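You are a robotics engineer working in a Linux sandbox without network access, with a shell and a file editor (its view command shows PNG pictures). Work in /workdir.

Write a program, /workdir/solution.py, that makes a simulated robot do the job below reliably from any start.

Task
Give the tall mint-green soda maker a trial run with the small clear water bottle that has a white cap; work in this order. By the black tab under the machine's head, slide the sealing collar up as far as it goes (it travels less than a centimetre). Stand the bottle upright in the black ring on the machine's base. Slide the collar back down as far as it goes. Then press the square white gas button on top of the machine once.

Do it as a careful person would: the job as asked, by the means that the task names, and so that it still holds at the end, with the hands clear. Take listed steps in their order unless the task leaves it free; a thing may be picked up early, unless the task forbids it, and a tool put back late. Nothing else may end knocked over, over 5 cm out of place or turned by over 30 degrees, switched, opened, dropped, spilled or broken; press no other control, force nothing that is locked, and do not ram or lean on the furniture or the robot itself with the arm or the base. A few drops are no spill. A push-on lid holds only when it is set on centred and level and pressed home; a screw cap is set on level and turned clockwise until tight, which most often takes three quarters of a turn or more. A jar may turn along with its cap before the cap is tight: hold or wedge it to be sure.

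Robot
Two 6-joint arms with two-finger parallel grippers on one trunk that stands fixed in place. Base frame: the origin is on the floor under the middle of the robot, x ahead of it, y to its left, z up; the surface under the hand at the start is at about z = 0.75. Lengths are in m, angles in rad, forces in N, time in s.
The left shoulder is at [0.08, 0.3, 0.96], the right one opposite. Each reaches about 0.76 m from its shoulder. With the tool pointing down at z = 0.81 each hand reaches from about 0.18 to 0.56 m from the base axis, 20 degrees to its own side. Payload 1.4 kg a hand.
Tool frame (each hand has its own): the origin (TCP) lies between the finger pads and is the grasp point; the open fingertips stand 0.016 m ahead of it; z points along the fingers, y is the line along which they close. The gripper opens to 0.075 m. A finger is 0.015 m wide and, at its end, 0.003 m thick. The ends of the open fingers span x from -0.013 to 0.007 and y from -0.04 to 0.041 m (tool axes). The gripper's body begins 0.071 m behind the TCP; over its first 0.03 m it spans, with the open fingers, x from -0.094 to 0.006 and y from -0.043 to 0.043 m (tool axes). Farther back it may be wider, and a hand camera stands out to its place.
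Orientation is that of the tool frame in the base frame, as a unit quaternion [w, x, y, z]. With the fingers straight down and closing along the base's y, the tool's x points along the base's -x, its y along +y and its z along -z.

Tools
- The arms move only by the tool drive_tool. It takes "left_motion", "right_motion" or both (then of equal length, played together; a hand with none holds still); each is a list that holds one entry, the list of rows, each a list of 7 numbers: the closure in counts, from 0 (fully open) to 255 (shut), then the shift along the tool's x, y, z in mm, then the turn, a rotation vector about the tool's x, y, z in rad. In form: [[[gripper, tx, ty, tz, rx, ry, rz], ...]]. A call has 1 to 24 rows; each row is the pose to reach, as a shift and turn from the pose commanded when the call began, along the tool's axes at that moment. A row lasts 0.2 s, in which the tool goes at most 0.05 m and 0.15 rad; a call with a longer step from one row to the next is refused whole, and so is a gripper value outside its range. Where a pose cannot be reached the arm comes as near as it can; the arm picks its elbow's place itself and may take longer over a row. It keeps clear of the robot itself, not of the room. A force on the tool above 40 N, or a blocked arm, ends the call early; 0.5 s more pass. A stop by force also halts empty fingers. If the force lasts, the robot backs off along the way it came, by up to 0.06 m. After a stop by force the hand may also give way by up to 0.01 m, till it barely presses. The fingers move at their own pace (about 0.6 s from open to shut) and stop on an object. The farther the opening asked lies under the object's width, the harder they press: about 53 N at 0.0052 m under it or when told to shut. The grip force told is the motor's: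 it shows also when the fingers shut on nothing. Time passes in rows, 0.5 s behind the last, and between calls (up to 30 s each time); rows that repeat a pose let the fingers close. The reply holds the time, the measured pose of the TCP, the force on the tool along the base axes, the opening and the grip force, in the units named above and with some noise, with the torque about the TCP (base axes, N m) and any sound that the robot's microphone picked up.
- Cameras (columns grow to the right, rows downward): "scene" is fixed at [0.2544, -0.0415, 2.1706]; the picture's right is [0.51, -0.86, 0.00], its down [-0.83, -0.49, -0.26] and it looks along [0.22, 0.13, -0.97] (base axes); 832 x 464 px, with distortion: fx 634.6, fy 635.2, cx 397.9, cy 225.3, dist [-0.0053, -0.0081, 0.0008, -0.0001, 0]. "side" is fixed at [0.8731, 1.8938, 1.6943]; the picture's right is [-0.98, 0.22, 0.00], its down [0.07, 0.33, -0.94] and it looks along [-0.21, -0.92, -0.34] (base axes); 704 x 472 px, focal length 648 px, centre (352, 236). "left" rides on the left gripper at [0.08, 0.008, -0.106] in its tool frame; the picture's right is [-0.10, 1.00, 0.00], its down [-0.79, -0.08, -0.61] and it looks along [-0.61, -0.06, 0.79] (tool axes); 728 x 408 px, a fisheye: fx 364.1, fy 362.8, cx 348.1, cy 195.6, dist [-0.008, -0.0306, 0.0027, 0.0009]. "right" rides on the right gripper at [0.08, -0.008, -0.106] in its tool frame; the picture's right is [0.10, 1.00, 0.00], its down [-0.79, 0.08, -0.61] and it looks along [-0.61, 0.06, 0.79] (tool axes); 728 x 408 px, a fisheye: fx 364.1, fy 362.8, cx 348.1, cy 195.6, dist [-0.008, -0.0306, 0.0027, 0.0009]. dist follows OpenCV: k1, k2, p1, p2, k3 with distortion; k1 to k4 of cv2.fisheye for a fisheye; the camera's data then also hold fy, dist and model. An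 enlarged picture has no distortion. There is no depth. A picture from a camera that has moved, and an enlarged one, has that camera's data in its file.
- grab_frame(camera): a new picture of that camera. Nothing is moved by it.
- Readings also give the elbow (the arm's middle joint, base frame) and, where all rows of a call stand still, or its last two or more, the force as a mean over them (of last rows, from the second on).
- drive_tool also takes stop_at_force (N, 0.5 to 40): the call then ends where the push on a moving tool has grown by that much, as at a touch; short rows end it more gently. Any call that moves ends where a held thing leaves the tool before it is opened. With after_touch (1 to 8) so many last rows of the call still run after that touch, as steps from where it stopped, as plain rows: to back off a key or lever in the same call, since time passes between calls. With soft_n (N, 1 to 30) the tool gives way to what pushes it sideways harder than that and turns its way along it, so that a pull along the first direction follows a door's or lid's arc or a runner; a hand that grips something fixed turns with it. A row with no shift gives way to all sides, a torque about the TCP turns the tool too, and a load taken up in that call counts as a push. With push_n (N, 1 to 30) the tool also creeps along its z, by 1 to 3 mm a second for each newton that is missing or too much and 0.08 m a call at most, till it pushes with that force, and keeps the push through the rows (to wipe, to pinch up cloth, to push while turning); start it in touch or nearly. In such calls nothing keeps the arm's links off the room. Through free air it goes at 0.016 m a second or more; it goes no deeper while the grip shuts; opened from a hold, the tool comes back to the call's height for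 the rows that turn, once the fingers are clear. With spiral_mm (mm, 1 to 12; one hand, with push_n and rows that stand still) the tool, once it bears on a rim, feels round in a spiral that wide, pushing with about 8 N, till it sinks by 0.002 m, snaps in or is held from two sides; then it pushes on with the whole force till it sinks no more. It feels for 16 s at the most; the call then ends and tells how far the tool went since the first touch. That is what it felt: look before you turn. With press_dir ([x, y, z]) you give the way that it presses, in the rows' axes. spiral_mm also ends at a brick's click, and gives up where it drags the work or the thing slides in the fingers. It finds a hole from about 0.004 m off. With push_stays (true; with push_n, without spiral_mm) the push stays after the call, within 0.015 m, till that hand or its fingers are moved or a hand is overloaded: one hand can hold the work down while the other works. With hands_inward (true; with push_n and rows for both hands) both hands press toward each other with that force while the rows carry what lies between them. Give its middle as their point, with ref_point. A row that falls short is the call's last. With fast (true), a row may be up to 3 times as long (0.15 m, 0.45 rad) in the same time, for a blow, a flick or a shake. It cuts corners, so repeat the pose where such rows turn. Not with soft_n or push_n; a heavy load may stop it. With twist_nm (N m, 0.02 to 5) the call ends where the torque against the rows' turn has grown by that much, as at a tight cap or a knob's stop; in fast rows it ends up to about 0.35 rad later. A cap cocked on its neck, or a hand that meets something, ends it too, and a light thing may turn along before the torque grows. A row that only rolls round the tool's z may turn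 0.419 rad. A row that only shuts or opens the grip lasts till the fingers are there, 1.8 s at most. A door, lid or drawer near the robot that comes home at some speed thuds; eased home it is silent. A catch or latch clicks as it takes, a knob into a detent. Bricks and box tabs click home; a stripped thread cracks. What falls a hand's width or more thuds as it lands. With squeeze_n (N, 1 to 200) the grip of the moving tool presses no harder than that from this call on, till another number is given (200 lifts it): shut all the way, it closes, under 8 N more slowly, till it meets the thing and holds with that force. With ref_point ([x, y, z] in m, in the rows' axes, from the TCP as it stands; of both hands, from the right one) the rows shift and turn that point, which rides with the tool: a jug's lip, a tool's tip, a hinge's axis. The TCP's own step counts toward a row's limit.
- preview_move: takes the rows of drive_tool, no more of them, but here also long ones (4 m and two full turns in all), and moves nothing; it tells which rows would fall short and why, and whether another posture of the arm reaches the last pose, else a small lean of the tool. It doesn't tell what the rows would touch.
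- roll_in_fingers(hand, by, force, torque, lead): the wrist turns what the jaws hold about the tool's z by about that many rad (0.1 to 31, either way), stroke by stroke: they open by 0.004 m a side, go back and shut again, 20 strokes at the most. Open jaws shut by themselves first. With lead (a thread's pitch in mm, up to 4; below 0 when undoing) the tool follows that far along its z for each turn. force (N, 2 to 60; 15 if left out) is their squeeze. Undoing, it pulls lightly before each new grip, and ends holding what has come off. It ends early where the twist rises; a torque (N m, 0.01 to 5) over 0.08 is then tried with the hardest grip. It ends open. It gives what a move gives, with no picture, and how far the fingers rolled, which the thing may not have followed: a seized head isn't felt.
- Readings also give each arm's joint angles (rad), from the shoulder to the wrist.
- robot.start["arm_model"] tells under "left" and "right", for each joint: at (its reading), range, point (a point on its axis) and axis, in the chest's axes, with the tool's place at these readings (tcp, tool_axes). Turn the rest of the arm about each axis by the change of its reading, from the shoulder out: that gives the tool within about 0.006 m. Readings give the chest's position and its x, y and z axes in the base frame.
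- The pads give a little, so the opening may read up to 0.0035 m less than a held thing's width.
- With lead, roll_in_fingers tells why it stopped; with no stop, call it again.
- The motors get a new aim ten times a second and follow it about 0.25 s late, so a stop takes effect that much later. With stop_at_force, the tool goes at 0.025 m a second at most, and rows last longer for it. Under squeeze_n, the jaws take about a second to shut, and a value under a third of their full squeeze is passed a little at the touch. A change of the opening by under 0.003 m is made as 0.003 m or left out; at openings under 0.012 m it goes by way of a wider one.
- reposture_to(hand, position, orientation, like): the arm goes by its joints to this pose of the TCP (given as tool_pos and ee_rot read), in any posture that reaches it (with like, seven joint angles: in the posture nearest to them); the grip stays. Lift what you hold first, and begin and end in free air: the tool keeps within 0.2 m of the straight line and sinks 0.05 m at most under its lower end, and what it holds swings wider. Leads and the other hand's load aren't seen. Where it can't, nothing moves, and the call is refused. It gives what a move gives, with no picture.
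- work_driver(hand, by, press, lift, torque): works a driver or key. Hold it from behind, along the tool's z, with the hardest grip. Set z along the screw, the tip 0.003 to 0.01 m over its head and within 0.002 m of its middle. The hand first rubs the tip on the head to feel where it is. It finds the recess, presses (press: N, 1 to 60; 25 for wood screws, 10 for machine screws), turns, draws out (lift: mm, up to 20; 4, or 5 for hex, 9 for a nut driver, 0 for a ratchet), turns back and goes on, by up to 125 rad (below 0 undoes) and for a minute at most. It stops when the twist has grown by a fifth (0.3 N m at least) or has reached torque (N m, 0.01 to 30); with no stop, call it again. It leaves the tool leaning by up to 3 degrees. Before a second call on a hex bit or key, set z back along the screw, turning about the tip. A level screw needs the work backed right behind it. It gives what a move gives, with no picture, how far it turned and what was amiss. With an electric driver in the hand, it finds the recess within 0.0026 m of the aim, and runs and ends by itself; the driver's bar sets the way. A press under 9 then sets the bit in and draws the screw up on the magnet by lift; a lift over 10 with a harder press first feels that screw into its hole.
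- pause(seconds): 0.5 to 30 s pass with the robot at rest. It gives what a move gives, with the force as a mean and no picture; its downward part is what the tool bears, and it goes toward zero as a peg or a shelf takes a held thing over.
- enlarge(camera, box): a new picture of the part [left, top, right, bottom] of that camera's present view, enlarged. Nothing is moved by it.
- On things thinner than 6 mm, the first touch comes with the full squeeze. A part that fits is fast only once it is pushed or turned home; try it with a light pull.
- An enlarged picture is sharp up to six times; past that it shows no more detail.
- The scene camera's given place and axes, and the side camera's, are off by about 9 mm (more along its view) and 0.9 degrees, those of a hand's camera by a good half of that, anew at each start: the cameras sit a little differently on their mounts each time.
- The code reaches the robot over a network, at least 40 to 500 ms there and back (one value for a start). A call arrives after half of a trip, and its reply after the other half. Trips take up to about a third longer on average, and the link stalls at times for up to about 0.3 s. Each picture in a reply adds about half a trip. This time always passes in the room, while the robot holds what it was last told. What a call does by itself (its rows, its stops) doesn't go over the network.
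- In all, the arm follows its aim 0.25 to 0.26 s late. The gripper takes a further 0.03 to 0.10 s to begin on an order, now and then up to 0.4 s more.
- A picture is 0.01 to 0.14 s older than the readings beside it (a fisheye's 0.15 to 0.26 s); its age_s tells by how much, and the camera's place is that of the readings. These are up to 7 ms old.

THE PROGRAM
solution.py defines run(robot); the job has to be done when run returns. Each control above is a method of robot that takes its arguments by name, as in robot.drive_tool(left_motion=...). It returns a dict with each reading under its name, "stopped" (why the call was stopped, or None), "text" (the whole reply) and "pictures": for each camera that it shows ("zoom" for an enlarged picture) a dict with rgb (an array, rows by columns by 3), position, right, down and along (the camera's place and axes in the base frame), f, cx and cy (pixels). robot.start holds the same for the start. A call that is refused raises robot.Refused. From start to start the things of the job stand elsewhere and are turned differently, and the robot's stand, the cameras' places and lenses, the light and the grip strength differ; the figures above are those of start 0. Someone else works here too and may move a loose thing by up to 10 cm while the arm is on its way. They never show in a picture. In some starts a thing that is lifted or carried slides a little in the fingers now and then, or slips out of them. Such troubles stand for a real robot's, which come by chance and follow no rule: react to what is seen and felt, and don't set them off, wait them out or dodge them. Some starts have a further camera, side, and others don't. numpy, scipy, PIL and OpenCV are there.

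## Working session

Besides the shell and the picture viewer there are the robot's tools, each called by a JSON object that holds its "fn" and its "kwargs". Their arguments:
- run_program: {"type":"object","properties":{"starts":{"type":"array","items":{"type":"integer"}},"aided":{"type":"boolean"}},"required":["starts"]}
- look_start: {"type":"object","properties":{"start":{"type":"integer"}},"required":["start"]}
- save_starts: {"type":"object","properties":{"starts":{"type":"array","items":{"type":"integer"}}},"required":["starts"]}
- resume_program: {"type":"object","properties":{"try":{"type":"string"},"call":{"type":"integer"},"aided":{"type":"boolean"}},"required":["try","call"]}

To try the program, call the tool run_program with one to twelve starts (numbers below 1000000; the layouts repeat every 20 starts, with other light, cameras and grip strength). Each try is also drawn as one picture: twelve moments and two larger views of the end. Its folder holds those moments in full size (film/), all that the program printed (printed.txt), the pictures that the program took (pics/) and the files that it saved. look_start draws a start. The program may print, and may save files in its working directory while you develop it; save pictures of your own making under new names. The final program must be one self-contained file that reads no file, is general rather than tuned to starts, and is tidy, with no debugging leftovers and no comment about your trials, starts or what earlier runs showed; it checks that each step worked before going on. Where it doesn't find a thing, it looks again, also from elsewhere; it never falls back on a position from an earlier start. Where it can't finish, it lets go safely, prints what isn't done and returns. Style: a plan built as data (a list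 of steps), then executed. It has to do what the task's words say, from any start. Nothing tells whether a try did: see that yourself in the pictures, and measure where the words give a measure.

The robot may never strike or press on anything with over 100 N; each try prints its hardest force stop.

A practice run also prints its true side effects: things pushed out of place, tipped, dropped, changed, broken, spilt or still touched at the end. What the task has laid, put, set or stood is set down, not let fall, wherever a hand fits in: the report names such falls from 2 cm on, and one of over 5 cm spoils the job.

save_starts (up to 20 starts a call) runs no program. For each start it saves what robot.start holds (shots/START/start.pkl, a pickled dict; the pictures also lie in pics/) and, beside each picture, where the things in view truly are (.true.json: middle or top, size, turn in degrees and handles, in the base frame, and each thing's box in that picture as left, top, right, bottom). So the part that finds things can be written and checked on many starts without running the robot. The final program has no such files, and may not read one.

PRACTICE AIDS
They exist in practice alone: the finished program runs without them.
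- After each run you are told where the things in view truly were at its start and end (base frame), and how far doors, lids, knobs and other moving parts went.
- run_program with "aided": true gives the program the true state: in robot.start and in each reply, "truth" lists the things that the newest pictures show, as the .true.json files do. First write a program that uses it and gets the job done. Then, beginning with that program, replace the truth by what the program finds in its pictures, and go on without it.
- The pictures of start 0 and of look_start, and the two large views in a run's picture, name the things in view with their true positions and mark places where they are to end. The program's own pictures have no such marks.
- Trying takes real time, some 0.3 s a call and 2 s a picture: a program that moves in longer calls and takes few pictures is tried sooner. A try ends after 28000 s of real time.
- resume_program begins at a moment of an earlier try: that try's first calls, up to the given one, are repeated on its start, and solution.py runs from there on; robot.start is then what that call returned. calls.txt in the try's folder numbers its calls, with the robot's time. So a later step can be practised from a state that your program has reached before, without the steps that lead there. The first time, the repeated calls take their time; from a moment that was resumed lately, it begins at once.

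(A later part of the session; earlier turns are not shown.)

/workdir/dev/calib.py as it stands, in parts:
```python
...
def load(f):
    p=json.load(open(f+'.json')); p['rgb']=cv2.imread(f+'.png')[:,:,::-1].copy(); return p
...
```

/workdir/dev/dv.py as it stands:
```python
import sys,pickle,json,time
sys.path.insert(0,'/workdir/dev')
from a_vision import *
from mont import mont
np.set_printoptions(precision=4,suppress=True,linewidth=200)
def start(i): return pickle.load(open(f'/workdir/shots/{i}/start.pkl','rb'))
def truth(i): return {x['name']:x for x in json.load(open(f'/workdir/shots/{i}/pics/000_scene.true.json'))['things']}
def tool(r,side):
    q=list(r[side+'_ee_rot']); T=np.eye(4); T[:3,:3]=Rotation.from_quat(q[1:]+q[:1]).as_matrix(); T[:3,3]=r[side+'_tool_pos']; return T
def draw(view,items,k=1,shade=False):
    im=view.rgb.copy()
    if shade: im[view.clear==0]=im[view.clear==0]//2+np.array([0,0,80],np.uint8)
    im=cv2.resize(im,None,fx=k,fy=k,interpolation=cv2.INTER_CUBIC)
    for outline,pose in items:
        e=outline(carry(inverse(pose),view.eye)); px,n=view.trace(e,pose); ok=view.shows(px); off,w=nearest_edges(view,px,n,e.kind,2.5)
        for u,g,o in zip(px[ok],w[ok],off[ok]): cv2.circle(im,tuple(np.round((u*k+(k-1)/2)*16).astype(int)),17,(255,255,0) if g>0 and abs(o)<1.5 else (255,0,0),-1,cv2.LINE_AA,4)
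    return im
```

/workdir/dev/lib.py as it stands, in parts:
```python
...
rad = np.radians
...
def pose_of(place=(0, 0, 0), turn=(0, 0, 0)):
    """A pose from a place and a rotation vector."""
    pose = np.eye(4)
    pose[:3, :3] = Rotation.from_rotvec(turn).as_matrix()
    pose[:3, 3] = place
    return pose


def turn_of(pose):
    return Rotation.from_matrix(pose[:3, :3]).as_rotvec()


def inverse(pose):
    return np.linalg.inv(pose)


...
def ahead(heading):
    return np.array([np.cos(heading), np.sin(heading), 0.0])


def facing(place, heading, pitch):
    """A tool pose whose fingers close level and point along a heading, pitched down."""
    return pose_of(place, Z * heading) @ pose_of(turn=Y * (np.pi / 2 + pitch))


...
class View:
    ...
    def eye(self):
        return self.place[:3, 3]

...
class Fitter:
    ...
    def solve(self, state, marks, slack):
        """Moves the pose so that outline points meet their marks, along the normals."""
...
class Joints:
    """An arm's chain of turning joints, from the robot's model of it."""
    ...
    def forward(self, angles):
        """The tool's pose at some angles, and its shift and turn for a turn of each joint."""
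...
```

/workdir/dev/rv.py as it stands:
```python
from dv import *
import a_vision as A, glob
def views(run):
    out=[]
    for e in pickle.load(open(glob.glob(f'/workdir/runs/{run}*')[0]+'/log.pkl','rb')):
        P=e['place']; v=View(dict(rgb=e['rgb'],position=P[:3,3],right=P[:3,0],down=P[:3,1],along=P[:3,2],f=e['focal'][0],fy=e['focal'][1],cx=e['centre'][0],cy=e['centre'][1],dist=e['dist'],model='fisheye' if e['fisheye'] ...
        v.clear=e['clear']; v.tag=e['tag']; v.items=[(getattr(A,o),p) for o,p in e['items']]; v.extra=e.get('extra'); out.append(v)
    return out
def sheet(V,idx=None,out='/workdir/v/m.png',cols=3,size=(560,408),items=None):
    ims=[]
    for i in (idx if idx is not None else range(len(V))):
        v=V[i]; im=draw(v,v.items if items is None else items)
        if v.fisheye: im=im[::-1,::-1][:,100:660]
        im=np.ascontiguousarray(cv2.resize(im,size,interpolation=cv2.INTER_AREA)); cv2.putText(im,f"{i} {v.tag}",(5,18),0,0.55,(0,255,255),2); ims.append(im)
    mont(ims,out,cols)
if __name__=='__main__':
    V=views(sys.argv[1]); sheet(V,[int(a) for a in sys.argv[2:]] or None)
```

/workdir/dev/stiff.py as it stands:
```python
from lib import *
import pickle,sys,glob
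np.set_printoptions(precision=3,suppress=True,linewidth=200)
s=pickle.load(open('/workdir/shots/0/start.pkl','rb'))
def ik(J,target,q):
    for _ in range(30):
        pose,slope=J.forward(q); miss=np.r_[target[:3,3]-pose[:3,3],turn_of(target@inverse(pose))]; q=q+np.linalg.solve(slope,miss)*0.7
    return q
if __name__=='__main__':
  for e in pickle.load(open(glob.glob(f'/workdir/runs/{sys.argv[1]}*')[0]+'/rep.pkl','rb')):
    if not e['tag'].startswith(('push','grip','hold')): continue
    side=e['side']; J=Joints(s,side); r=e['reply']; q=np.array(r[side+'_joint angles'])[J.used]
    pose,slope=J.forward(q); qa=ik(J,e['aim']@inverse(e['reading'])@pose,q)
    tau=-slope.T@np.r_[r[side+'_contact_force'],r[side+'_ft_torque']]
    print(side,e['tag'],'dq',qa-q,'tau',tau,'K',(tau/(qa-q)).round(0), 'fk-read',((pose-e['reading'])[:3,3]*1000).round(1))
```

{"fn": "run_program", "kwargs": {"starts": [0], "aided": true}}

```text
start 0: the program ran to its end; ended at 57 s after 67 calls; force stops 0; side effects: soda maker is still touched; soda maker collar is still touched; picture: runs/010_start0/film.png
truly, at the start (base frame, m): soda maker sealing collar middle [0.586, 0.13, 1.002], slid to 0.0075 (shut 0.0, open 0.008); spring water bottle middle [0.606, -0.01, 0.85], turned -125.0 degrees; soda maker stand top [0.6, 0.13, 0.764], turned -90.0 degrees; soda maker gas button middle [0.61, 0.13, 1.088], slid to -0.0 (shut 0.0, open 0.004); red napkin middle [0.45, -0.35, 0.752], its own corners [[0.526, -0.427, 0.751], [0.527, -0.42, 0.752], [0.521, -0.422, 0.753], [0.52, -0.423, 0.754]], 26% lying open; red napkin middle [0.449, 0.551, 0.75], its own corners [[0.605, 0.393, 0.751], [0.607, 0.694, 0.755], [0.303, 0.703, 0.751], [0.301, 0.401, 0.751]],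 100% lying open; soda maker middle [0.65, 0.13, 0.922], turned -90.0 degrees; chewable vitamin tablet middle [0.72, 0.372, 0.757], turned 90.0 degrees; chewable vitamin tablet middle [0.72, 0.4, 0.757], turned 90.0 degrees; little tablet dish middle [0.72, 0.4, 0.756], turned 90.0 degrees; chewable vitamin tablet middle [0.72, 0.428, 0.757], turned 90.0 degrees; sunday pill box lid middle [0.713, 0.536, 0.778], turned to -0.0 degrees (shut 0.0, open 110.0); saturday pill box lid middle [0.713, 0.574, 0.778], turned to -0.0 degrees (shut 0.0, open 110.0)
truly, at the end (base frame, m): soda maker sealing collar middle [0.582, 0.13, 1.01], slid to 0.0 (shut 0.0, open 0.008); spring water bottle middle [0.606, -0.01, 0.85], turned -125.0 degrees; soda maker stand top [0.596, 0.13, 0.764], turned -90.0 degrees; soda maker gas button middle [0.606, 0.13, 1.089], slid to -0.0 (shut 0.0, open 0.004); soda maker middle [0.646, 0.13, 0.922], turned -90.0 degrees; chewable vitamin tablet middle [0.72, 0.372, 0.757], turned 90.0 degrees; chewable vitamin tablet middle [0.72, 0.4, 0.757], turned 90.0 degrees; little tablet dish middle [0.72, 0.4, 0.756], turned 90.0 degrees; chewable vitamin tablet middle [0.72, 0.428, 0.757], turned 90.0 degrees; radio volume knob middle [0.881, 0.048, 0.806], turned to 0.0 degrees (shut 0.0, open 270.0); radio tuning knob middle [0.881, 0.001, 0.806], turned to 0.0 degrees (shut 0.0, open 270.0); radio middle [0.932, 0.1, 0.846], turned -90.0 degrees; sunday pill box lid middle [0.713, 0.536, 0.778], turned to -0.0 degrees (shut 0.0, open 110.0); red napkin middle [0.449, 0.551, 0.75], its own corners [[0.605, 0.393, 0.751], [0.607, 0.694, 0.755], [0.303, 0.703, 0.751], [0.301, 0.401, 0.751]], 100% lying open; saturday pill box lid middle [0.713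, 0.574, 0.778], turned to -0.0 degrees (shut 0.0, open 110.0)
truly, parts that move: soda maker sealing collar slides from 0 (shut) to 8 (open) mm: 7.5 at the start, -0 to 7.5 on the way, 0 at the end; soda maker gas button slides from 0 (shut) to 4 (open) mm: -0 at the start, -0 to -0 on the way, -0 at the end; sunday pill box lid turns from 0 (shut) to 110 (open) degrees: -0 at the start, -0 to -0 on the way, -0 at the end; saturday pill box lid turns from 0 (shut) to 110 (open) degrees: -0 at the start, -0 to -0 on the way, -0 at the end; radio volume knob turns from 0 (shut) to 270 (open) degrees: 0 at the start, 0 to 0 on the way, 0 at the end; friday pill box lid turns from 0 (shut) to 110 (open) degrees: -0 at the start, -0 to -0 on the way, -0 at the end; radio tuning knob turns from 0 (shut) to 270 (open) degrees: 0 at the start, 0 to 0 on the way, 0 at the end
 M=[0.65, 0.13, 0.922]/-90.0/0  
r push 3.0 t=37.4 p=[0.5393 0.1297 1.0043] lag=[ -0.8  -0.1 -33.3] [-3.7  3.7  0.1] F=[ 1.9  2.9 -3.1] gap=0.0055 gf=53.0 collar=7.5 btn=-0.0 M=[0.65, 0.13, 0.922]/-90.0/0  
r push 6.0 t=39.1 p=[0.5395 0.1296 1.0049] lag=[  0.8   1.8 -67.4] [-7.4  7.7  0.2] F=[-4.1 -3.5 -4.3] gap=0.0055 gf=53.0 collar=7.5 btn=-0.0 M=[0.65, 0.13, 0.922]/-90.0/0  
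l hold 7.0 t=40.3 p=[0.5892 0.1529 0.772 ] lag=[25.5 -7.6 44.2] [-3.7 -7.5 -1.3] F=[-0.7 -0.9  6.8] gap=0.0 gf=29.7 collar=7.4 btn=-0.0 M=[0.65, 0.13, 0.922]/-90.0/0  
r push 9.0 t=42.1 p=[0.5397 0.1291 1.0059] lag=[   4.2    5.4 -100.7] [-11.   11.5   0.2] F=[-1.2 -1.4 -7.4] gap=0.0055 gf=52.7 collar=7.4 btn=-0.0 M=[0.65, 0.13, 0.922]/-90.0/0  
l hold 10.0 t=43.2 p=[0.5885 0.1522 0.7715] lag=[ 37.6 -12.4  62. ] [ -5.4 -10.6  -2. ] F=[ 2.2 -0.6  7.9] gap=0.0 gf=29.6 collar=7.4 btn=-0.0 M=[0.65, 0.13, 0.922]/-90.0/0  
r push 12.0 t=45.0 p=[0.5402 0.1283 1.007 ] lag=[   9.4   10.6 -133.4] [-14.7  15.3   0.5] F=[  0.3   1.7 -11.4] gap=0.0055 gf=52.9 collar=7.3 btn=-0.0 M=[0.65, 0.13, 0.922]/-90.0/0  
l hold 13.0 t=46.2 p=[0.5877 0.1525 0.7703] lag=[ 50.6 -16.4  78.3] [ -7.2 -13.6  -2.3] F=[-1.6  0.2 11.6] gap=0.0 gf=29.9 collar=7.3 btn=-0.0 M=[0.65, 0.13, 0.922]/-90.0/0  
r push 15.0 t=47.9 p=[0.5393 0.1286 1.0077] lag=[  14.8   18.8 -165.6] [-18.3  19.1   0.8] F=[  0.1   0.8 -13.7] gap=0.0055 gf=52.7 collar=7.3 btn=-0.0 M=[0.65, 0.13, 0.922]/-90.0/0  
l hold 16.0 t=49.1 p=[0.5869 0.1526 0.7692] lag=[ 64.5 -20.7  93.9] [ -9.  -16.5  -2.5] F=[-0.1  0.2 14.4] gap=0.0 gf=29.9 collar=7.2 btn=-0.0 M=[0.65, 0.13, 0.922]/-90.0/0  
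r push 18.0 t=50.9 p=[0.5402 0.1278 1.009 ] lag=[  23.6   27.8 -196.2] [-22.   22.9   1.2] F=[  0.4   0.9 -15.7] gap=0.0055 gf=52.7 collar=7.1 btn=-0.0 M=[0.65, 0.13, 0.922]/-90.0/0  
l hold 19.0 t=52.1 p=[0.5862 0.1524 0.7686] lag=[ 79.5 -25.4 109. ] [-10.8 -19.5  -2.7] F=[-0.5  1.3 19.4] gap=0.0 gf=30.4 collar=7.1 btn=-0.0 M=[0.65, 0.13, 0.922]/-90.0/0  
r push 21.0 t=53.9 p=[0.5399 0.1272 1.0162] lag=[  32.7   38.8 -219.4] [-25.2  26.    1.4] F=[  0.4  -0.3 -20. ] gap=0.0058 gf=53.1 collar=-0.0 btn=-0.0 M=[0.65, 0.13, 0.922]/-90.0/0  ['heard: click']
l hold 22.0 t=55.0 p=[0.5843 0.1537 0.7661] lag=[ 94.1 -28.8 121.2] [-12.7 -22.2  -2.5] F=[-0.5  0.1 21. ] gap=0.0 gf=29.4 collar=-0.0 btn=-0.0 M=[0.65, 0.13, 0.922]/-90.0/0  
TROUBLE the right arm was stopped on its way (stopped in row 5 (right hand): the arm was blocked; the commanded pose is now the measured one)
```

```bash
cd /workdir/dev; cat a_vision.py b_arm.py > lib.py; python stiff.py 010 | cut -c1-130; cut -c1-170 ../runs/010_start0/printed.txt | sed -n 1,22p; python rv.py 010
```

```text
left hold 5 dq [ 0.001  0.034  0.014  0.058  0.038 -0.019] tau [-0.504  2.48   1.4    0.623  0.545 -0.1  ] K [-637.   74.  100.   
right grip dq [-0.005  0.017 -0.013  0.019 -0.008  0.006] tau [ 0.734  0.922 -0.368  0.019 -0.539  0.068] K [-146.   54.   28.    
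right push 3.0 dq [-0.001 -0.021 -0.019 -0.055  0.002 -0.011] tau [-0.729 -2.366 -1.16  -0.913  0.572 -0.219] K [1113.  110.   61.
right push 6.0 dq [-0.001 -0.045 -0.033 -0.118  0.001 -0.025] tau [-0.155 -2.884 -2.861 -1.256 -0.33  -0.28 ] K [ 214.   64.   87.
left hold 7.0 dq [ 0.002  0.045  0.024  0.078  0.062 -0.023] tau [-0.584  3.424  1.791  0.691  0.858 -0.274] K [-319.   75.   76. 
right push 9.0 dq [-0.    -0.069 -0.048 -0.176 -0.    -0.039] tau [ 0.094 -5.132 -3.903 -2.051 -0.085 -0.386] K [-226.   75.   82.
left hold 10.0 dq [ 0.     0.065  0.035  0.107  0.09  -0.031] tau [-0.025  4.523  3.03   1.221  0.712 -0.367] K [-109.   70.   87.
right push 12.0 dq [ 0.001 -0.089 -0.067 -0.235  0.003 -0.053] tau [-0.774 -7.84  -5.234 -2.925  0.385 -0.495] K [-620.   88.   78
left hold 13.0 dq [ 0.001  0.083  0.046  0.137  0.118 -0.042] tau [-0.117  5.759  2.908  1.126  1.356 -0.452] K [-157.   70.   64.
right push 15.0 dq [-0.001 -0.114 -0.081 -0.291  0.    -0.064] tau [-0.424 -9.278 -6.335 -3.415  0.249 -0.669] K [520.  81.  78.  
left hold 16.0 dq [ 0.001  0.101  0.056  0.166  0.145 -0.053] tau [ 0.091  7.544  4.257  1.706  1.476 -0.511] K [119.  74.  76.  1
right push 18.0 dq [ 0.001 -0.135 -0.099 -0.353  0.002 -0.08 ] tau [ -0.243 -10.568  -7.169  -3.843   0.16   -0.788] K [-218.   78
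left hold 19.0 dq [-0.     0.12   0.069  0.191  0.172 -0.062] tau [ 0.732 10.046  5.563  2.202  1.72  -0.672] K [-4457.    84.    
right push 21.0 dq [ 0.001 -0.152 -0.112 -0.402 -0.001 -0.088] tau [  0.282 -13.011  -8.899  -4.495  -0.011  -1.047] K [473.  86. 
left hold 22.0 dq [ 0.002  0.138  0.074  0.223  0.2   -0.073] tau [ 0.148 10.824  5.982  2.346  1.943 -0.746] K [68. 78. 80. 11. 1
r  t=3.5 p=[0.3977 0.0056 1.0222] lag=[-2.3 -4.4 -1.8] [ 0.1  0.6 -0. ] F=[-2.1 -3.1 -0.8] gap=0.0751 gf=0.1 collar=7.5 btn=-0.0 M=[0.65, 0.13, 0.922]/-90.0/0  
   far share 0.71 hits 136 err [ -4.892    8.3816 -13.4255] [-1.48 -3.15  4.87] rel [-0.2124 -0.1194  0.2709]
r  t=8.0 p=[0.4474 0.0886 1.0076] lag=[-1.9  0.7  5.7] [ 0.8 -0.2 -0.3] F=[0.2 0.6 1.9] gap=0.0751 gf=0.0 collar=7.5 btn=-0.0 M=[0.65, 0.13, 0.922]/-90.0/0  
   rolled share 0.82 hits 205 err [  0.041  -11.617  -16.3148] [2.44 0.16 5.9 ] rel [-0.155  -0.0458  0.2636]
r  t=9.8 p=[0.4864 0.1012 1.004 ] lag=[-2.5 -2.5  6.3] [ 0.2 -0.6 -0.2] F=[-3.6 -3.9  1.9] gap=0.0751 gf=0.0 collar=7.5 btn=-0.0 M=[0.65, 0.13, 0.922]/-90.0/0  
   near share 0.81 hits 195 err [ -0.6004 -11.2707 -16.8888] [2.63 0.17 5.5 ] rel [-0.1146 -0.0283  0.2395]
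l  t=13.1 p=[0.4937 0.2655 0.8985] lag=[2.1 0.6 4.5] [ 0.8 -0.5  0.1] F=[1.4 1.7 1. ] gap=0.0751 gf=0.0 collar=7.5 btn=-0.0 M=[0.65, 0.13, 0.922]/-90.0/0  
   far share 0.75 hits 191 err [ 1.9039 -1.922  -6.3987] [ 1.44 -0.03  0.87] rel [-0.1107  0.1375  0.1395]
l  t=15.4 p=[0.5206 0.2273 0.8271] lag=[-3.1  0.7  3.1] [-0.3 -0.4 -0.1] F=[-4.1  0.3  2.8] gap=0.0751 gf=0.0 collar=7.5 btn=-0.0 M=[0.65, 0.13, 0.922]/-90.0/0  
   low share 0.74 hits 150 err [ 0.6607 -0.8428 -6.4394] [ 1.31 -0.39  0.57] rel [-0.0791  0.0985  0.0622]
l  t=21.5 p=[0.5417 0.2051 0.7912] lag=[-1.2  2.4  3.4] [ 0.  -0.1 -0. ] F=[-3.5  0.7  2.4] gap=0.0 gf=30.7 collar=7.5 btn=-0.0 M=[0.65, 0.13, 0.922]/-90.0/0  
   low share 0.68 hits 127 err [ 0.392  -0.4123 -5.6164] [ 1.29 -0.2   0.68] rel [-0.058   0.0747  0.0265]
l  t=23.8 p=[0.5898 0.1483 0.7922] lag=[0.6 0.6 5.8] [-0.1 -0.8 -0. ] F=[-5.1  0.6  1.4] gap=0.0 gf=29.8 collar=7.5 btn=-0.0 M=[0.65, 0.13, 0.922]/-90.0/0  
   over share 0.66 hits 103 err [-0.4455  0.0316 -5.577 ] [ 1.2  -0.09  0.75] rel [-0.0098  0.0189  0.0278]
l touch t=25.7 p=[0.5888 0.15   0.7739] lag=[1.1 0.4 4.7] [-0.1 -0.2 -0.1] F=[-8.2 -0.4  5. ] gap=0.0 gf=29.7 collar=7.5 btn=-0.0 M=[0.65, 0.13, 0.922]/-90.0/0  
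l hold 5 t=27.5 p=[0.5892 0.1515 0.7728] lag=[17.8 -4.9 31.4] [-2.4 -5.3 -0.7] F=[-0.3 -0.9  4.6] gap=0.0 gf=29.7 collar=7.5 btn=-0.0 M=[0.65, 0.13, 0.922]/-90.0/0  
   near share 0.75 hits 180 err [ -0.8493 -11.2587 -16.8948] [2.63 0.25 5.58] rel [-0.1145 -0.0279  0.2395]
r nudge t=31.8 p=[0.5384 0.1311 1.0028] lag=[-4.1 -0.8  6.9] [ 0.2 -0.7 -0.2] F=[-5.1 -4.9  0.5] gap=0.036 gf=0.0 collar=7.5 btn=-0.0 M=[0.65, 0.13, 0.922]/-90.0/0  
r nudge t=32.9 p=[0.5408 0.1303 1.0019] lag=[-3.4 -0.5  6.8] [ 0.  -0.7 -0. ] F=[-3.9 -4.1  0.8] gap=0.036 gf=0.1 collar=7.5 btn=-0.0 M=[0.65, 0.13, 0.922]/-90.0/0  
   at share 0.74 hits 176 err [ -0.8741  -9.834  -17.8604] [2.97 0.12 5.47] rel [-0.0602 -0.0003  0.2364]
r grip t=35.6 p=[0.5399 0.1298 1.0029] lag=[-3.3 -0.4  9.3] [ 0.7 -1.  -0.1] F=[-3.4 -4.8  1.6] gap=0.0055 gf=53.1 collar=7.5 btn=-0.0 M=[0.65, 0.13, 0.922]/-90.0/0  
r push 3.0 t=37.4 p=[0.5393 0.1297 1.0043] lag=[ -0.8  -0.1 -33.3] [-3.7  3.7  0.1] F=[ 1.9  2.9 -3.1] gap=0.0055 gf=53.0 collar=7.5 btn=-0.0 M=[0.65, 0.13, 0.922]/-90.0/
```

View /workdir/v/m.png

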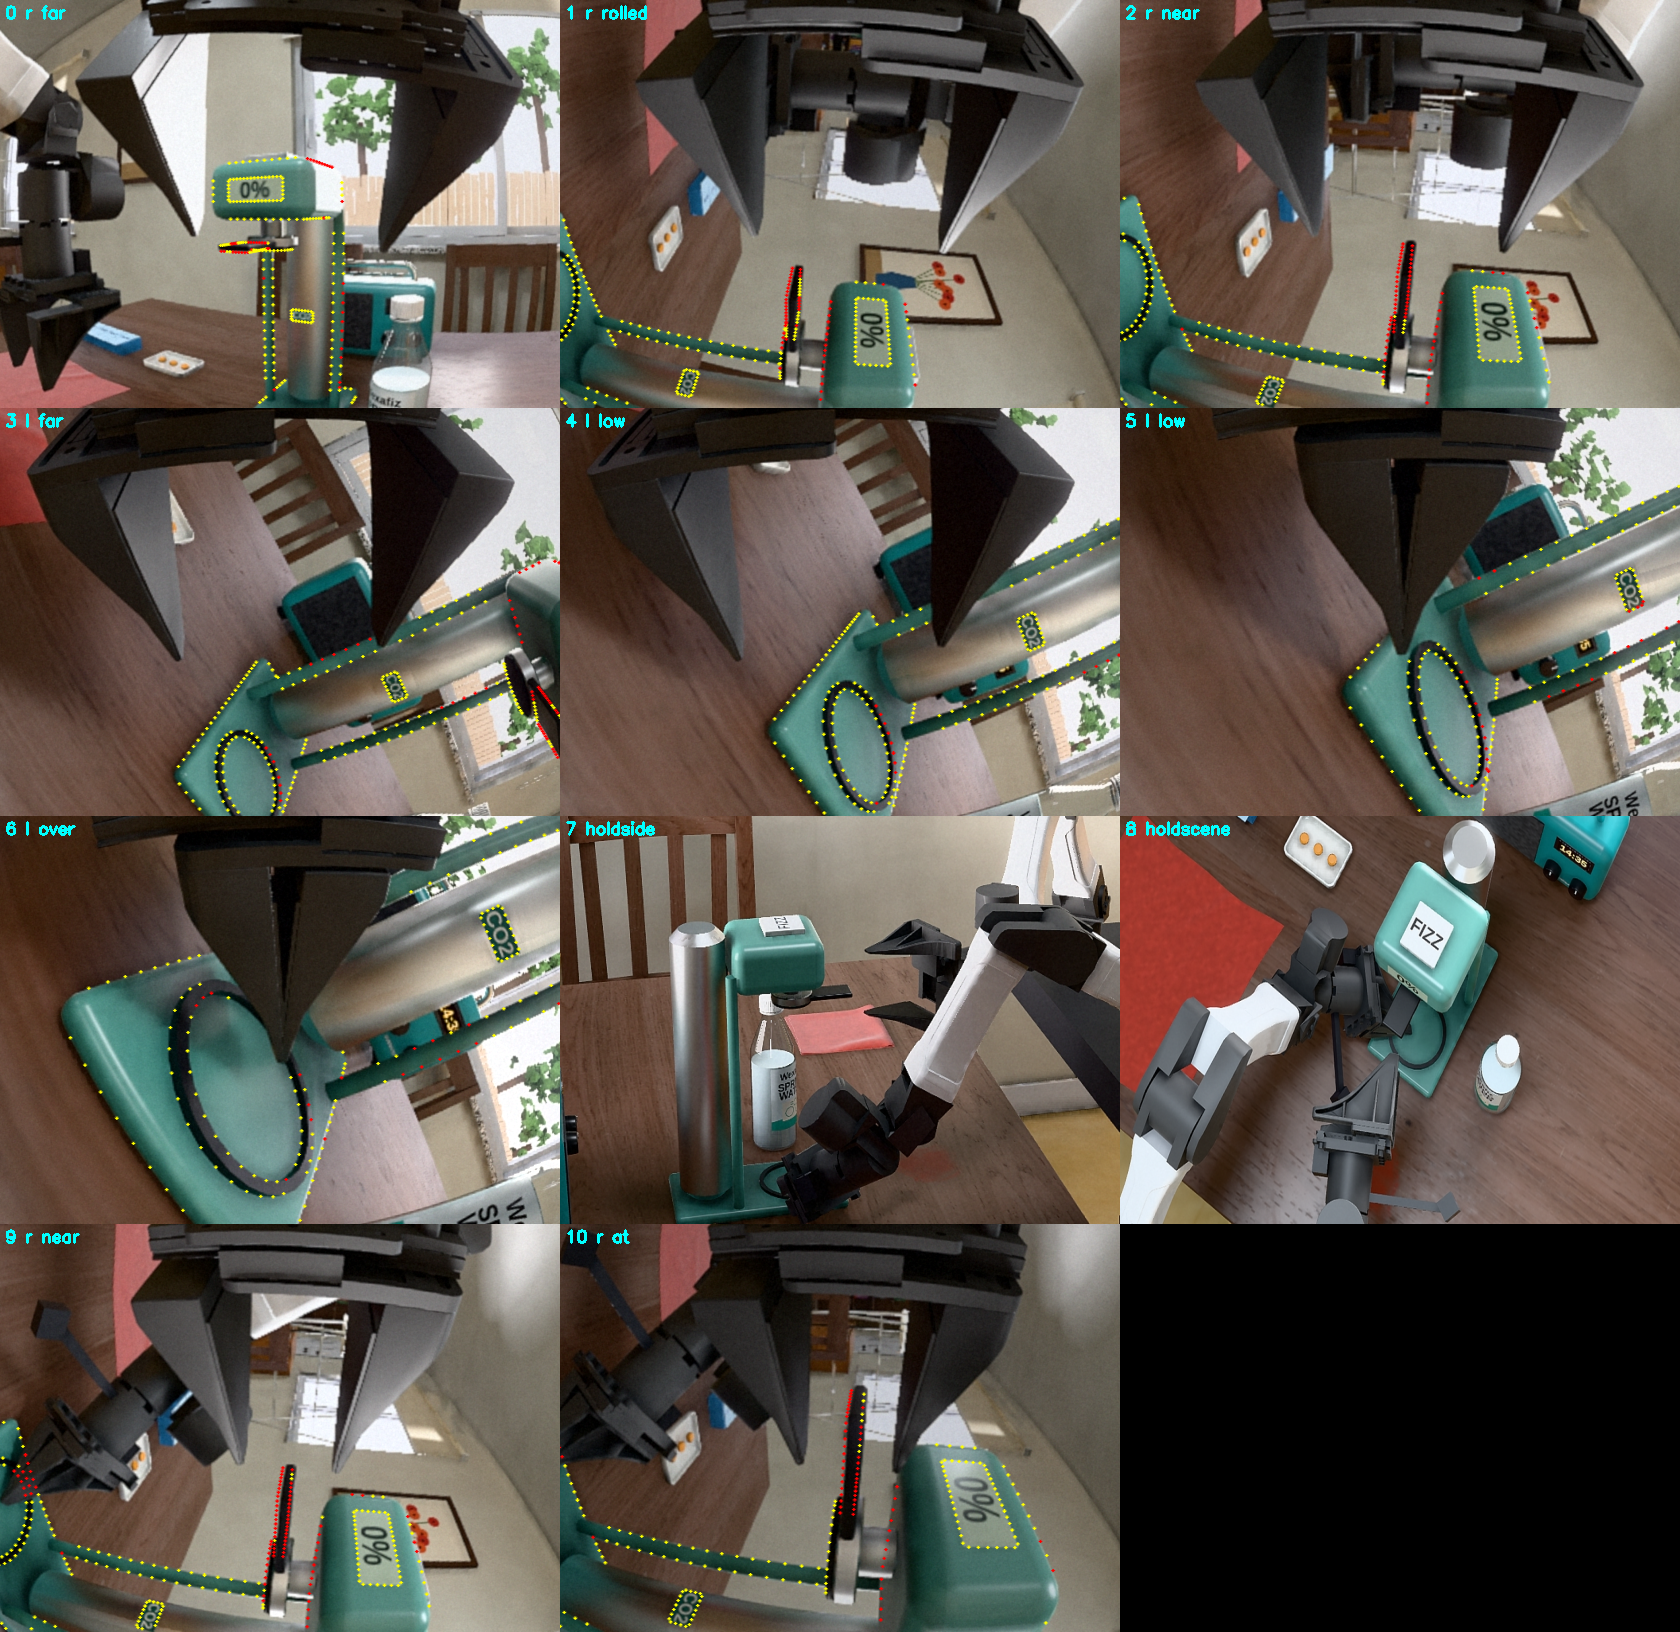

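```bash
cd /workdir/dev
python - <<'E'
import sys; sys.path.insert(0,'/workdir/dev')
from lib import *
import pickle
np.set_printoptions(precision=2,suppress=True,linewidth=200)
s=pickle.load(open('/workdir/shots/0/start.pkl','rb')); JJ={k:Joints(s,k) for k in ('left','right')}
def ik(J,target):
    a=J.home; w=np.repeat([1,.2],3)
    for _ in range(60):
        pose,slope=J.forward(a); miss=np.r_[target[:3,3]-pose[:3,3],turn_of(target@inverse(pose))]*w
        if np.linalg.norm(miss)<2e-4: return a
        slope=slope*w[:,None]; st=np.linalg.solve(slope.T@slope+1e-5*np.eye(6),slope.T@miss); a=np.clip(a+st*min(1,.5/np.abs(st).max()),*J.limits.T)
def ev(side,M,place,h,p,r,F):
    J=JJ[side]; q=ik(J,M@facing(place,rad(h),rad(p))@pose_of(turn=Z*rad(r)))
    if q is None: return '     --      '
    pose,sl=J.forward(q); dq=F*sl[2]/J.STIFFNESS; mg=min(np.minimum(x-J.limits[:,0],J.limits[:,1]-x).min() for x in (q,q+dq))
    return '%.2f/%.2f/%.2f'%(np.abs(dq).max(),np.linalg.norm((J.forward(q+dq)[0]-pose)[:3,3]),min(mg,q[2]+dq[2],q[2]))
Ms=[pose_of((*m,.764)) for m in ((.55,.03),(.55,.13),(.6,.08),(.65,.03),(.65,.08),(.65,.13))]
print('maxdq/lead/margin at 30N')
for h in (-15,-8,0,10,25): print('tab R',h,[ev('right',M,(-.06,0,.238),h,0,-90,30) for M in Ms])
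for h in (-15,-8,0,10): print('tab R down',h,[ev('right',M,(-.06,0,.245),h,0,-90,-30) for M in Ms])
for h in (-50,-60): print('hold L',h,[ev('left',M,(-.012,.02,.009),h,33,-90,-30) for M in Ms])
for side,hs in (('left',(-75,-60,-45,15,30)),('right',(-10,5,20))):
  for h in hs:
    for p,r in ((15,0),(25,0),(15,90),(15,-90),(25,-90)): print('btn',side,h,p,r,[ev(side,M,np.array((.01,0,.337))-.015*ahead(rad(h)),h,p,r,-30) for M in Ms])
E
```

```text
maxdq/lead/margin at 30N
tab R -15 ['0.26/0.15/0.30', '0.21/0.18/0.20', '0.27/0.19/0.32', '0.34/0.21/0.36', '0.31/0.22/0.36', '     --      ']
tab R -8 ['0.33/0.17/0.34', '0.27/0.19/0.33', '0.34/0.21/0.36', '0.40/0.23/0.36', '0.37/0.24/0.36', '     --      ']
tab R 0 ['0.40/0.19/0.20', '0.35/0.21/0.36', '0.41/0.23/0.36', '0.48/0.26/0.32', '0.45/0.26/0.36', '0.42/0.27/0.36']
tab R 10 ['0.50/0.22/0.04', '0.44/0.24/0.32', '0.50/0.26/0.22', '0.56/0.29/0.15', '0.54/0.30/0.30', '0.51/0.31/0.36']
tab R 25 ['0.62/0.28/-0.16', '0.58/0.29/0.08', '0.63/0.31/0.00', '0.67/0.34/-0.04', '0.65/0.35/0.08', '0.63/0.36/0.22']
tab R down -15 ['0.26/0.15/0.30', '0.21/0.17/0.20', '0.27/0.19/0.32', '0.34/0.21/0.45', '0.31/0.22/0.39', '     --      ']
tab R down -8 ['0.33/0.17/0.43', '0.27/0.19/0.33', '0.34/0.20/0.45', '0.40/0.23/0.49', '0.37/0.24/0.49', '     --      ']
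tab R down 0 ['0.40/0.19/0.49', '0.35/0.21/0.47', '0.41/0.23/0.49', '0.48/0.26/0.49', '0.45/0.26/0.49', '0.42/0.27/0.49']
tab R down 10 ['0.50/0.22/0.49', '0.44/0.24/0.49', '0.50/0.26/0.49', '0.56/0.29/0.49', '0.54/0.29/0.49', '0.51/0.30/0.49']
hold L -50 ['0.44/0.24/0.85', '0.34/0.20/0.86', '0.39/0.24/0.83', '0.42/0.28/0.62', '0.38/0.26/0.65', '0.34/0.24/0.67']
hold L -60 ['0.35/0.22/0.88', '0.33/0.18/0.73', '0.31/0.22/0.76', '0.33/0.26/0.51', '0.31/0.24/0.55', '0.34/0.23/0.56']
btn left -75 15 0 ['0.41/0.21/0.52', '0.30/0.18/0.35', '0.35/0.21/0.42', '     --      ', '     --      ', '     --      ']
btn left -75 25 0 ['0.36/0.20/0.25', '0.31/0.17/0.07', '     --      ', '     --      ', '     --      ', '     --      ']
btn left -75 15 90 ['0.55/0.27/0.07', '     --      ', '     --      ', '0.53/0.30/0.02', '     --      ', '     --      ']
btn left -75 15 -90 ['0.27/0.20/0.47', '0.37/0.18/0.32', '     --      ', '     --      ', '     --      ', '     --      ']
btn left -75 25 -90 ['0.34/0.19/0.31', '     --      ', '     --      ', '     --      ', '     --      ', '     --      ']
btn left -60 15 0 ['0.54/0.25/0.82', '0.45/0.21/0.60', '0.49/0.24/0.69', '0.52/0.27/0.48', '0.48/0.25/0.57', '0.44/0.24/0.56']
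btn left -60 25 0 ['0.49/0.23/0.51', '0.40/0.20/0.48', '0.44/0.22/0.34', '     --      ', '     --      ', '     --      ']
btn left -60 15 90 ['0.67/0.31/0.28', '0.59/0.27/0.15', '0.63/0.30/0.21', '0.65/0.34/0.25', '0.62/0.32/0.20', '0.58/0.30/0.13']
btn left -60 15 -90 ['0.43/0.22/0.74', '0.32/0.19/0.54', '0.37/0.22/0.63', '0.41/0.25/0.25', '     --      ', '0.32/0.22/0.04']
btn left -60 25 -90 ['0.39/0.22/0.68', '0.31/0.19/0.63', '0.33/0.22/0.48', '     --      ', '     --      ', '     --      ']
btn left -45 15 0 ['0.62/0.28/0.90', '0.57/0.25/0.92', '0.59/0.28/0.86', '0.61/0.31/0.69', '0.59/0.29/0.74', '0.56/0.28/0.76']
btn left -45 25 0 ['0.57/0.26/0.59', '0.52/0.23/0.61', '0.54/0.25/0.52', '     --      ', '0.53/0.26/0.28', '0.51/0.25/0.33']
btn left -45 15 90 ['0.71/0.33/0.41', '0.69/0.31/0.33', '0.70/0.34/0.36', '0.71/0.36/0.38', '0.70/0.35/0.35', '0.68/0.34/0.31']
btn left -45 15 -90 ['0.57/0.27/0.63', '0.47/0.22/0.72', '0.52/0.26/0.68', '0.55/0.30/0.65', '0.51/0.28/0.69', '0.47/0.26/0.73']
btn left -45 25 -90 ['0.53/0.26/0.72', '0.44/0.22/0.78', '0.48/0.25/0.69', '0.51/0.28/0.45', '0.47/0.26/0.50', '0.43/0.25/0.52']
btn left 15 15 0 ['0.44/0.22/0.58', '0.51/0.23/0.75', '0.50/0.25/0.72', '     --      ', '0.52/0.27/0.65', '0.55/0.27/0.75']
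btn left 15 25 0 ['0.39/0.20/0.34', '0.46/0.21/0.56', '0.45/0.23/0.37', '     --      ', '     --      ', '0.50/0.25/0.29']
btn left 15 15 90 ['0.31/0.20/0.52', '0.40/0.20/0.67', '0.39/0.22/0.65', '     --      ', '0.41/0.25/0.71', '0.45/0.25/0.74']
btn left 15 15 -90 ['0.58/0.28/0.13', '0.65/0.29/0.25', '0.64/0.31/0.23', '0.63/0.33/0.21', '0.65/0.33/0.25', '0.67/0.33/0.29']
btn left 15 25 -90 ['     --      ', '0.61/0.27/0.12', '0.60/0.29/0.09', '0.59/0.31/0.06', '0.61/0.31/0.12', '0.63/0.31/0.18']
btn left 30 15 0 ['0.31/0.19/0.26', '0.38/0.19/0.47', '0.36/0.21/0.45', '     --      ', '     --      ', '0.43/0.23/0.51']
btn left 30 25 0 ['     --      ', '0.33/0.18/0.33', '     --      ', '     --      ', '     --      ', '     --      ']
btn left 30 15 90 ['     --      ', '0.29/0.18/0.42', '     --      ', '     --      ', '     --      ', '     --      ']
btn left 30 15 -90 ['     --      ', '0.52/0.25/0.00', '     --      ', '     --      ', '0.53/0.29/0.03', '0.57/0.30/0.11']
btn left 30 25 -90 ['     --      ', '     --      ', '     --      ', '     --      ', '     --      ', '     --      ']
btn right -10 15 0 ['0.45/0.23/0.60', '     --      ', '     --      ', '     --      ', '     --      ', '     --      ']
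btn right -10 25 0 ['     --      ', '     --      ', '     --      ', '     --      ', '     --      ', '     --      ']
btn right -10 15 90 ['0.59/0.29/0.14', '0.53/0.30/0.03', '0.59/0.32/0.14', '0.63/0.34/0.22', '0.61/0.34/0.18', '     --      ']
btn right -10 15 -90 ['0.32/0.21/0.54', '     --      ', '     --      ', '     --      ', '     --      ', '     --      ']
btn right -10 25 -90 ['     --      ', '     --      ', '     --      ', '     --      ', '     --      ', '     --      ']
btn right 5 15 0 ['0.56/0.27/0.83', '0.52/0.27/0.44', '0.56/0.29/0.55', '0.60/0.31/0.46', '     --      ', '     --      ']
btn right 5 25 0 ['0.51/0.25/0.46', '     --      ', '     --      ', '     --      ', '     --      ', '     --      ']
btn right 5 15 90 ['0.68/0.33/0.31', '0.65/0.34/0.25', '0.68/0.35/0.31', '0.70/0.37/0.36', '0.69/0.38/0.33', '     --      ']
btn right 5 15 -90 ['0.47/0.25/0.73', '     --      ', '0.47/0.28/0.57', '0.53/0.30/0.58', '     --      ', '     --      ']
btn right 5 25 -90 ['0.43/0.24/0.63', '     --      ', '     --      ', '     --      ', '     --      ', '     --      ']
btn right 20 15 0 ['0.64/0.30/0.86', '0.61/0.31/0.69', '0.64/0.32/0.68', '0.65/0.33/0.62', '     --      ', '     --      ']
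btn right 20 25 0 ['0.58/0.27/0.54', '     --      ', '     --      ', '     --      ', '     --      ', '     --      ']
btn right 20 15 90 ['0.71/0.34/0.43', '0.71/0.36/0.38', '0.71/0.37/0.42', '0.71/0.37/0.46', '0.71/0.39/0.43', '0.71/0.40/0.41']
btn right 20 15 -90 ['0.60/0.29/0.60', '0.55/0.30/0.65', '0.60/0.32/0.61', '0.64/0.34/0.57', '0.62/0.34/0.59', '     --      ']
btn right 20 25 -90 ['0.56/0.28/0.67', '0.51/0.28/0.44', '0.56/0.30/0.46', '0.60/0.32/0.41', '     --      ', '     --      ']
```

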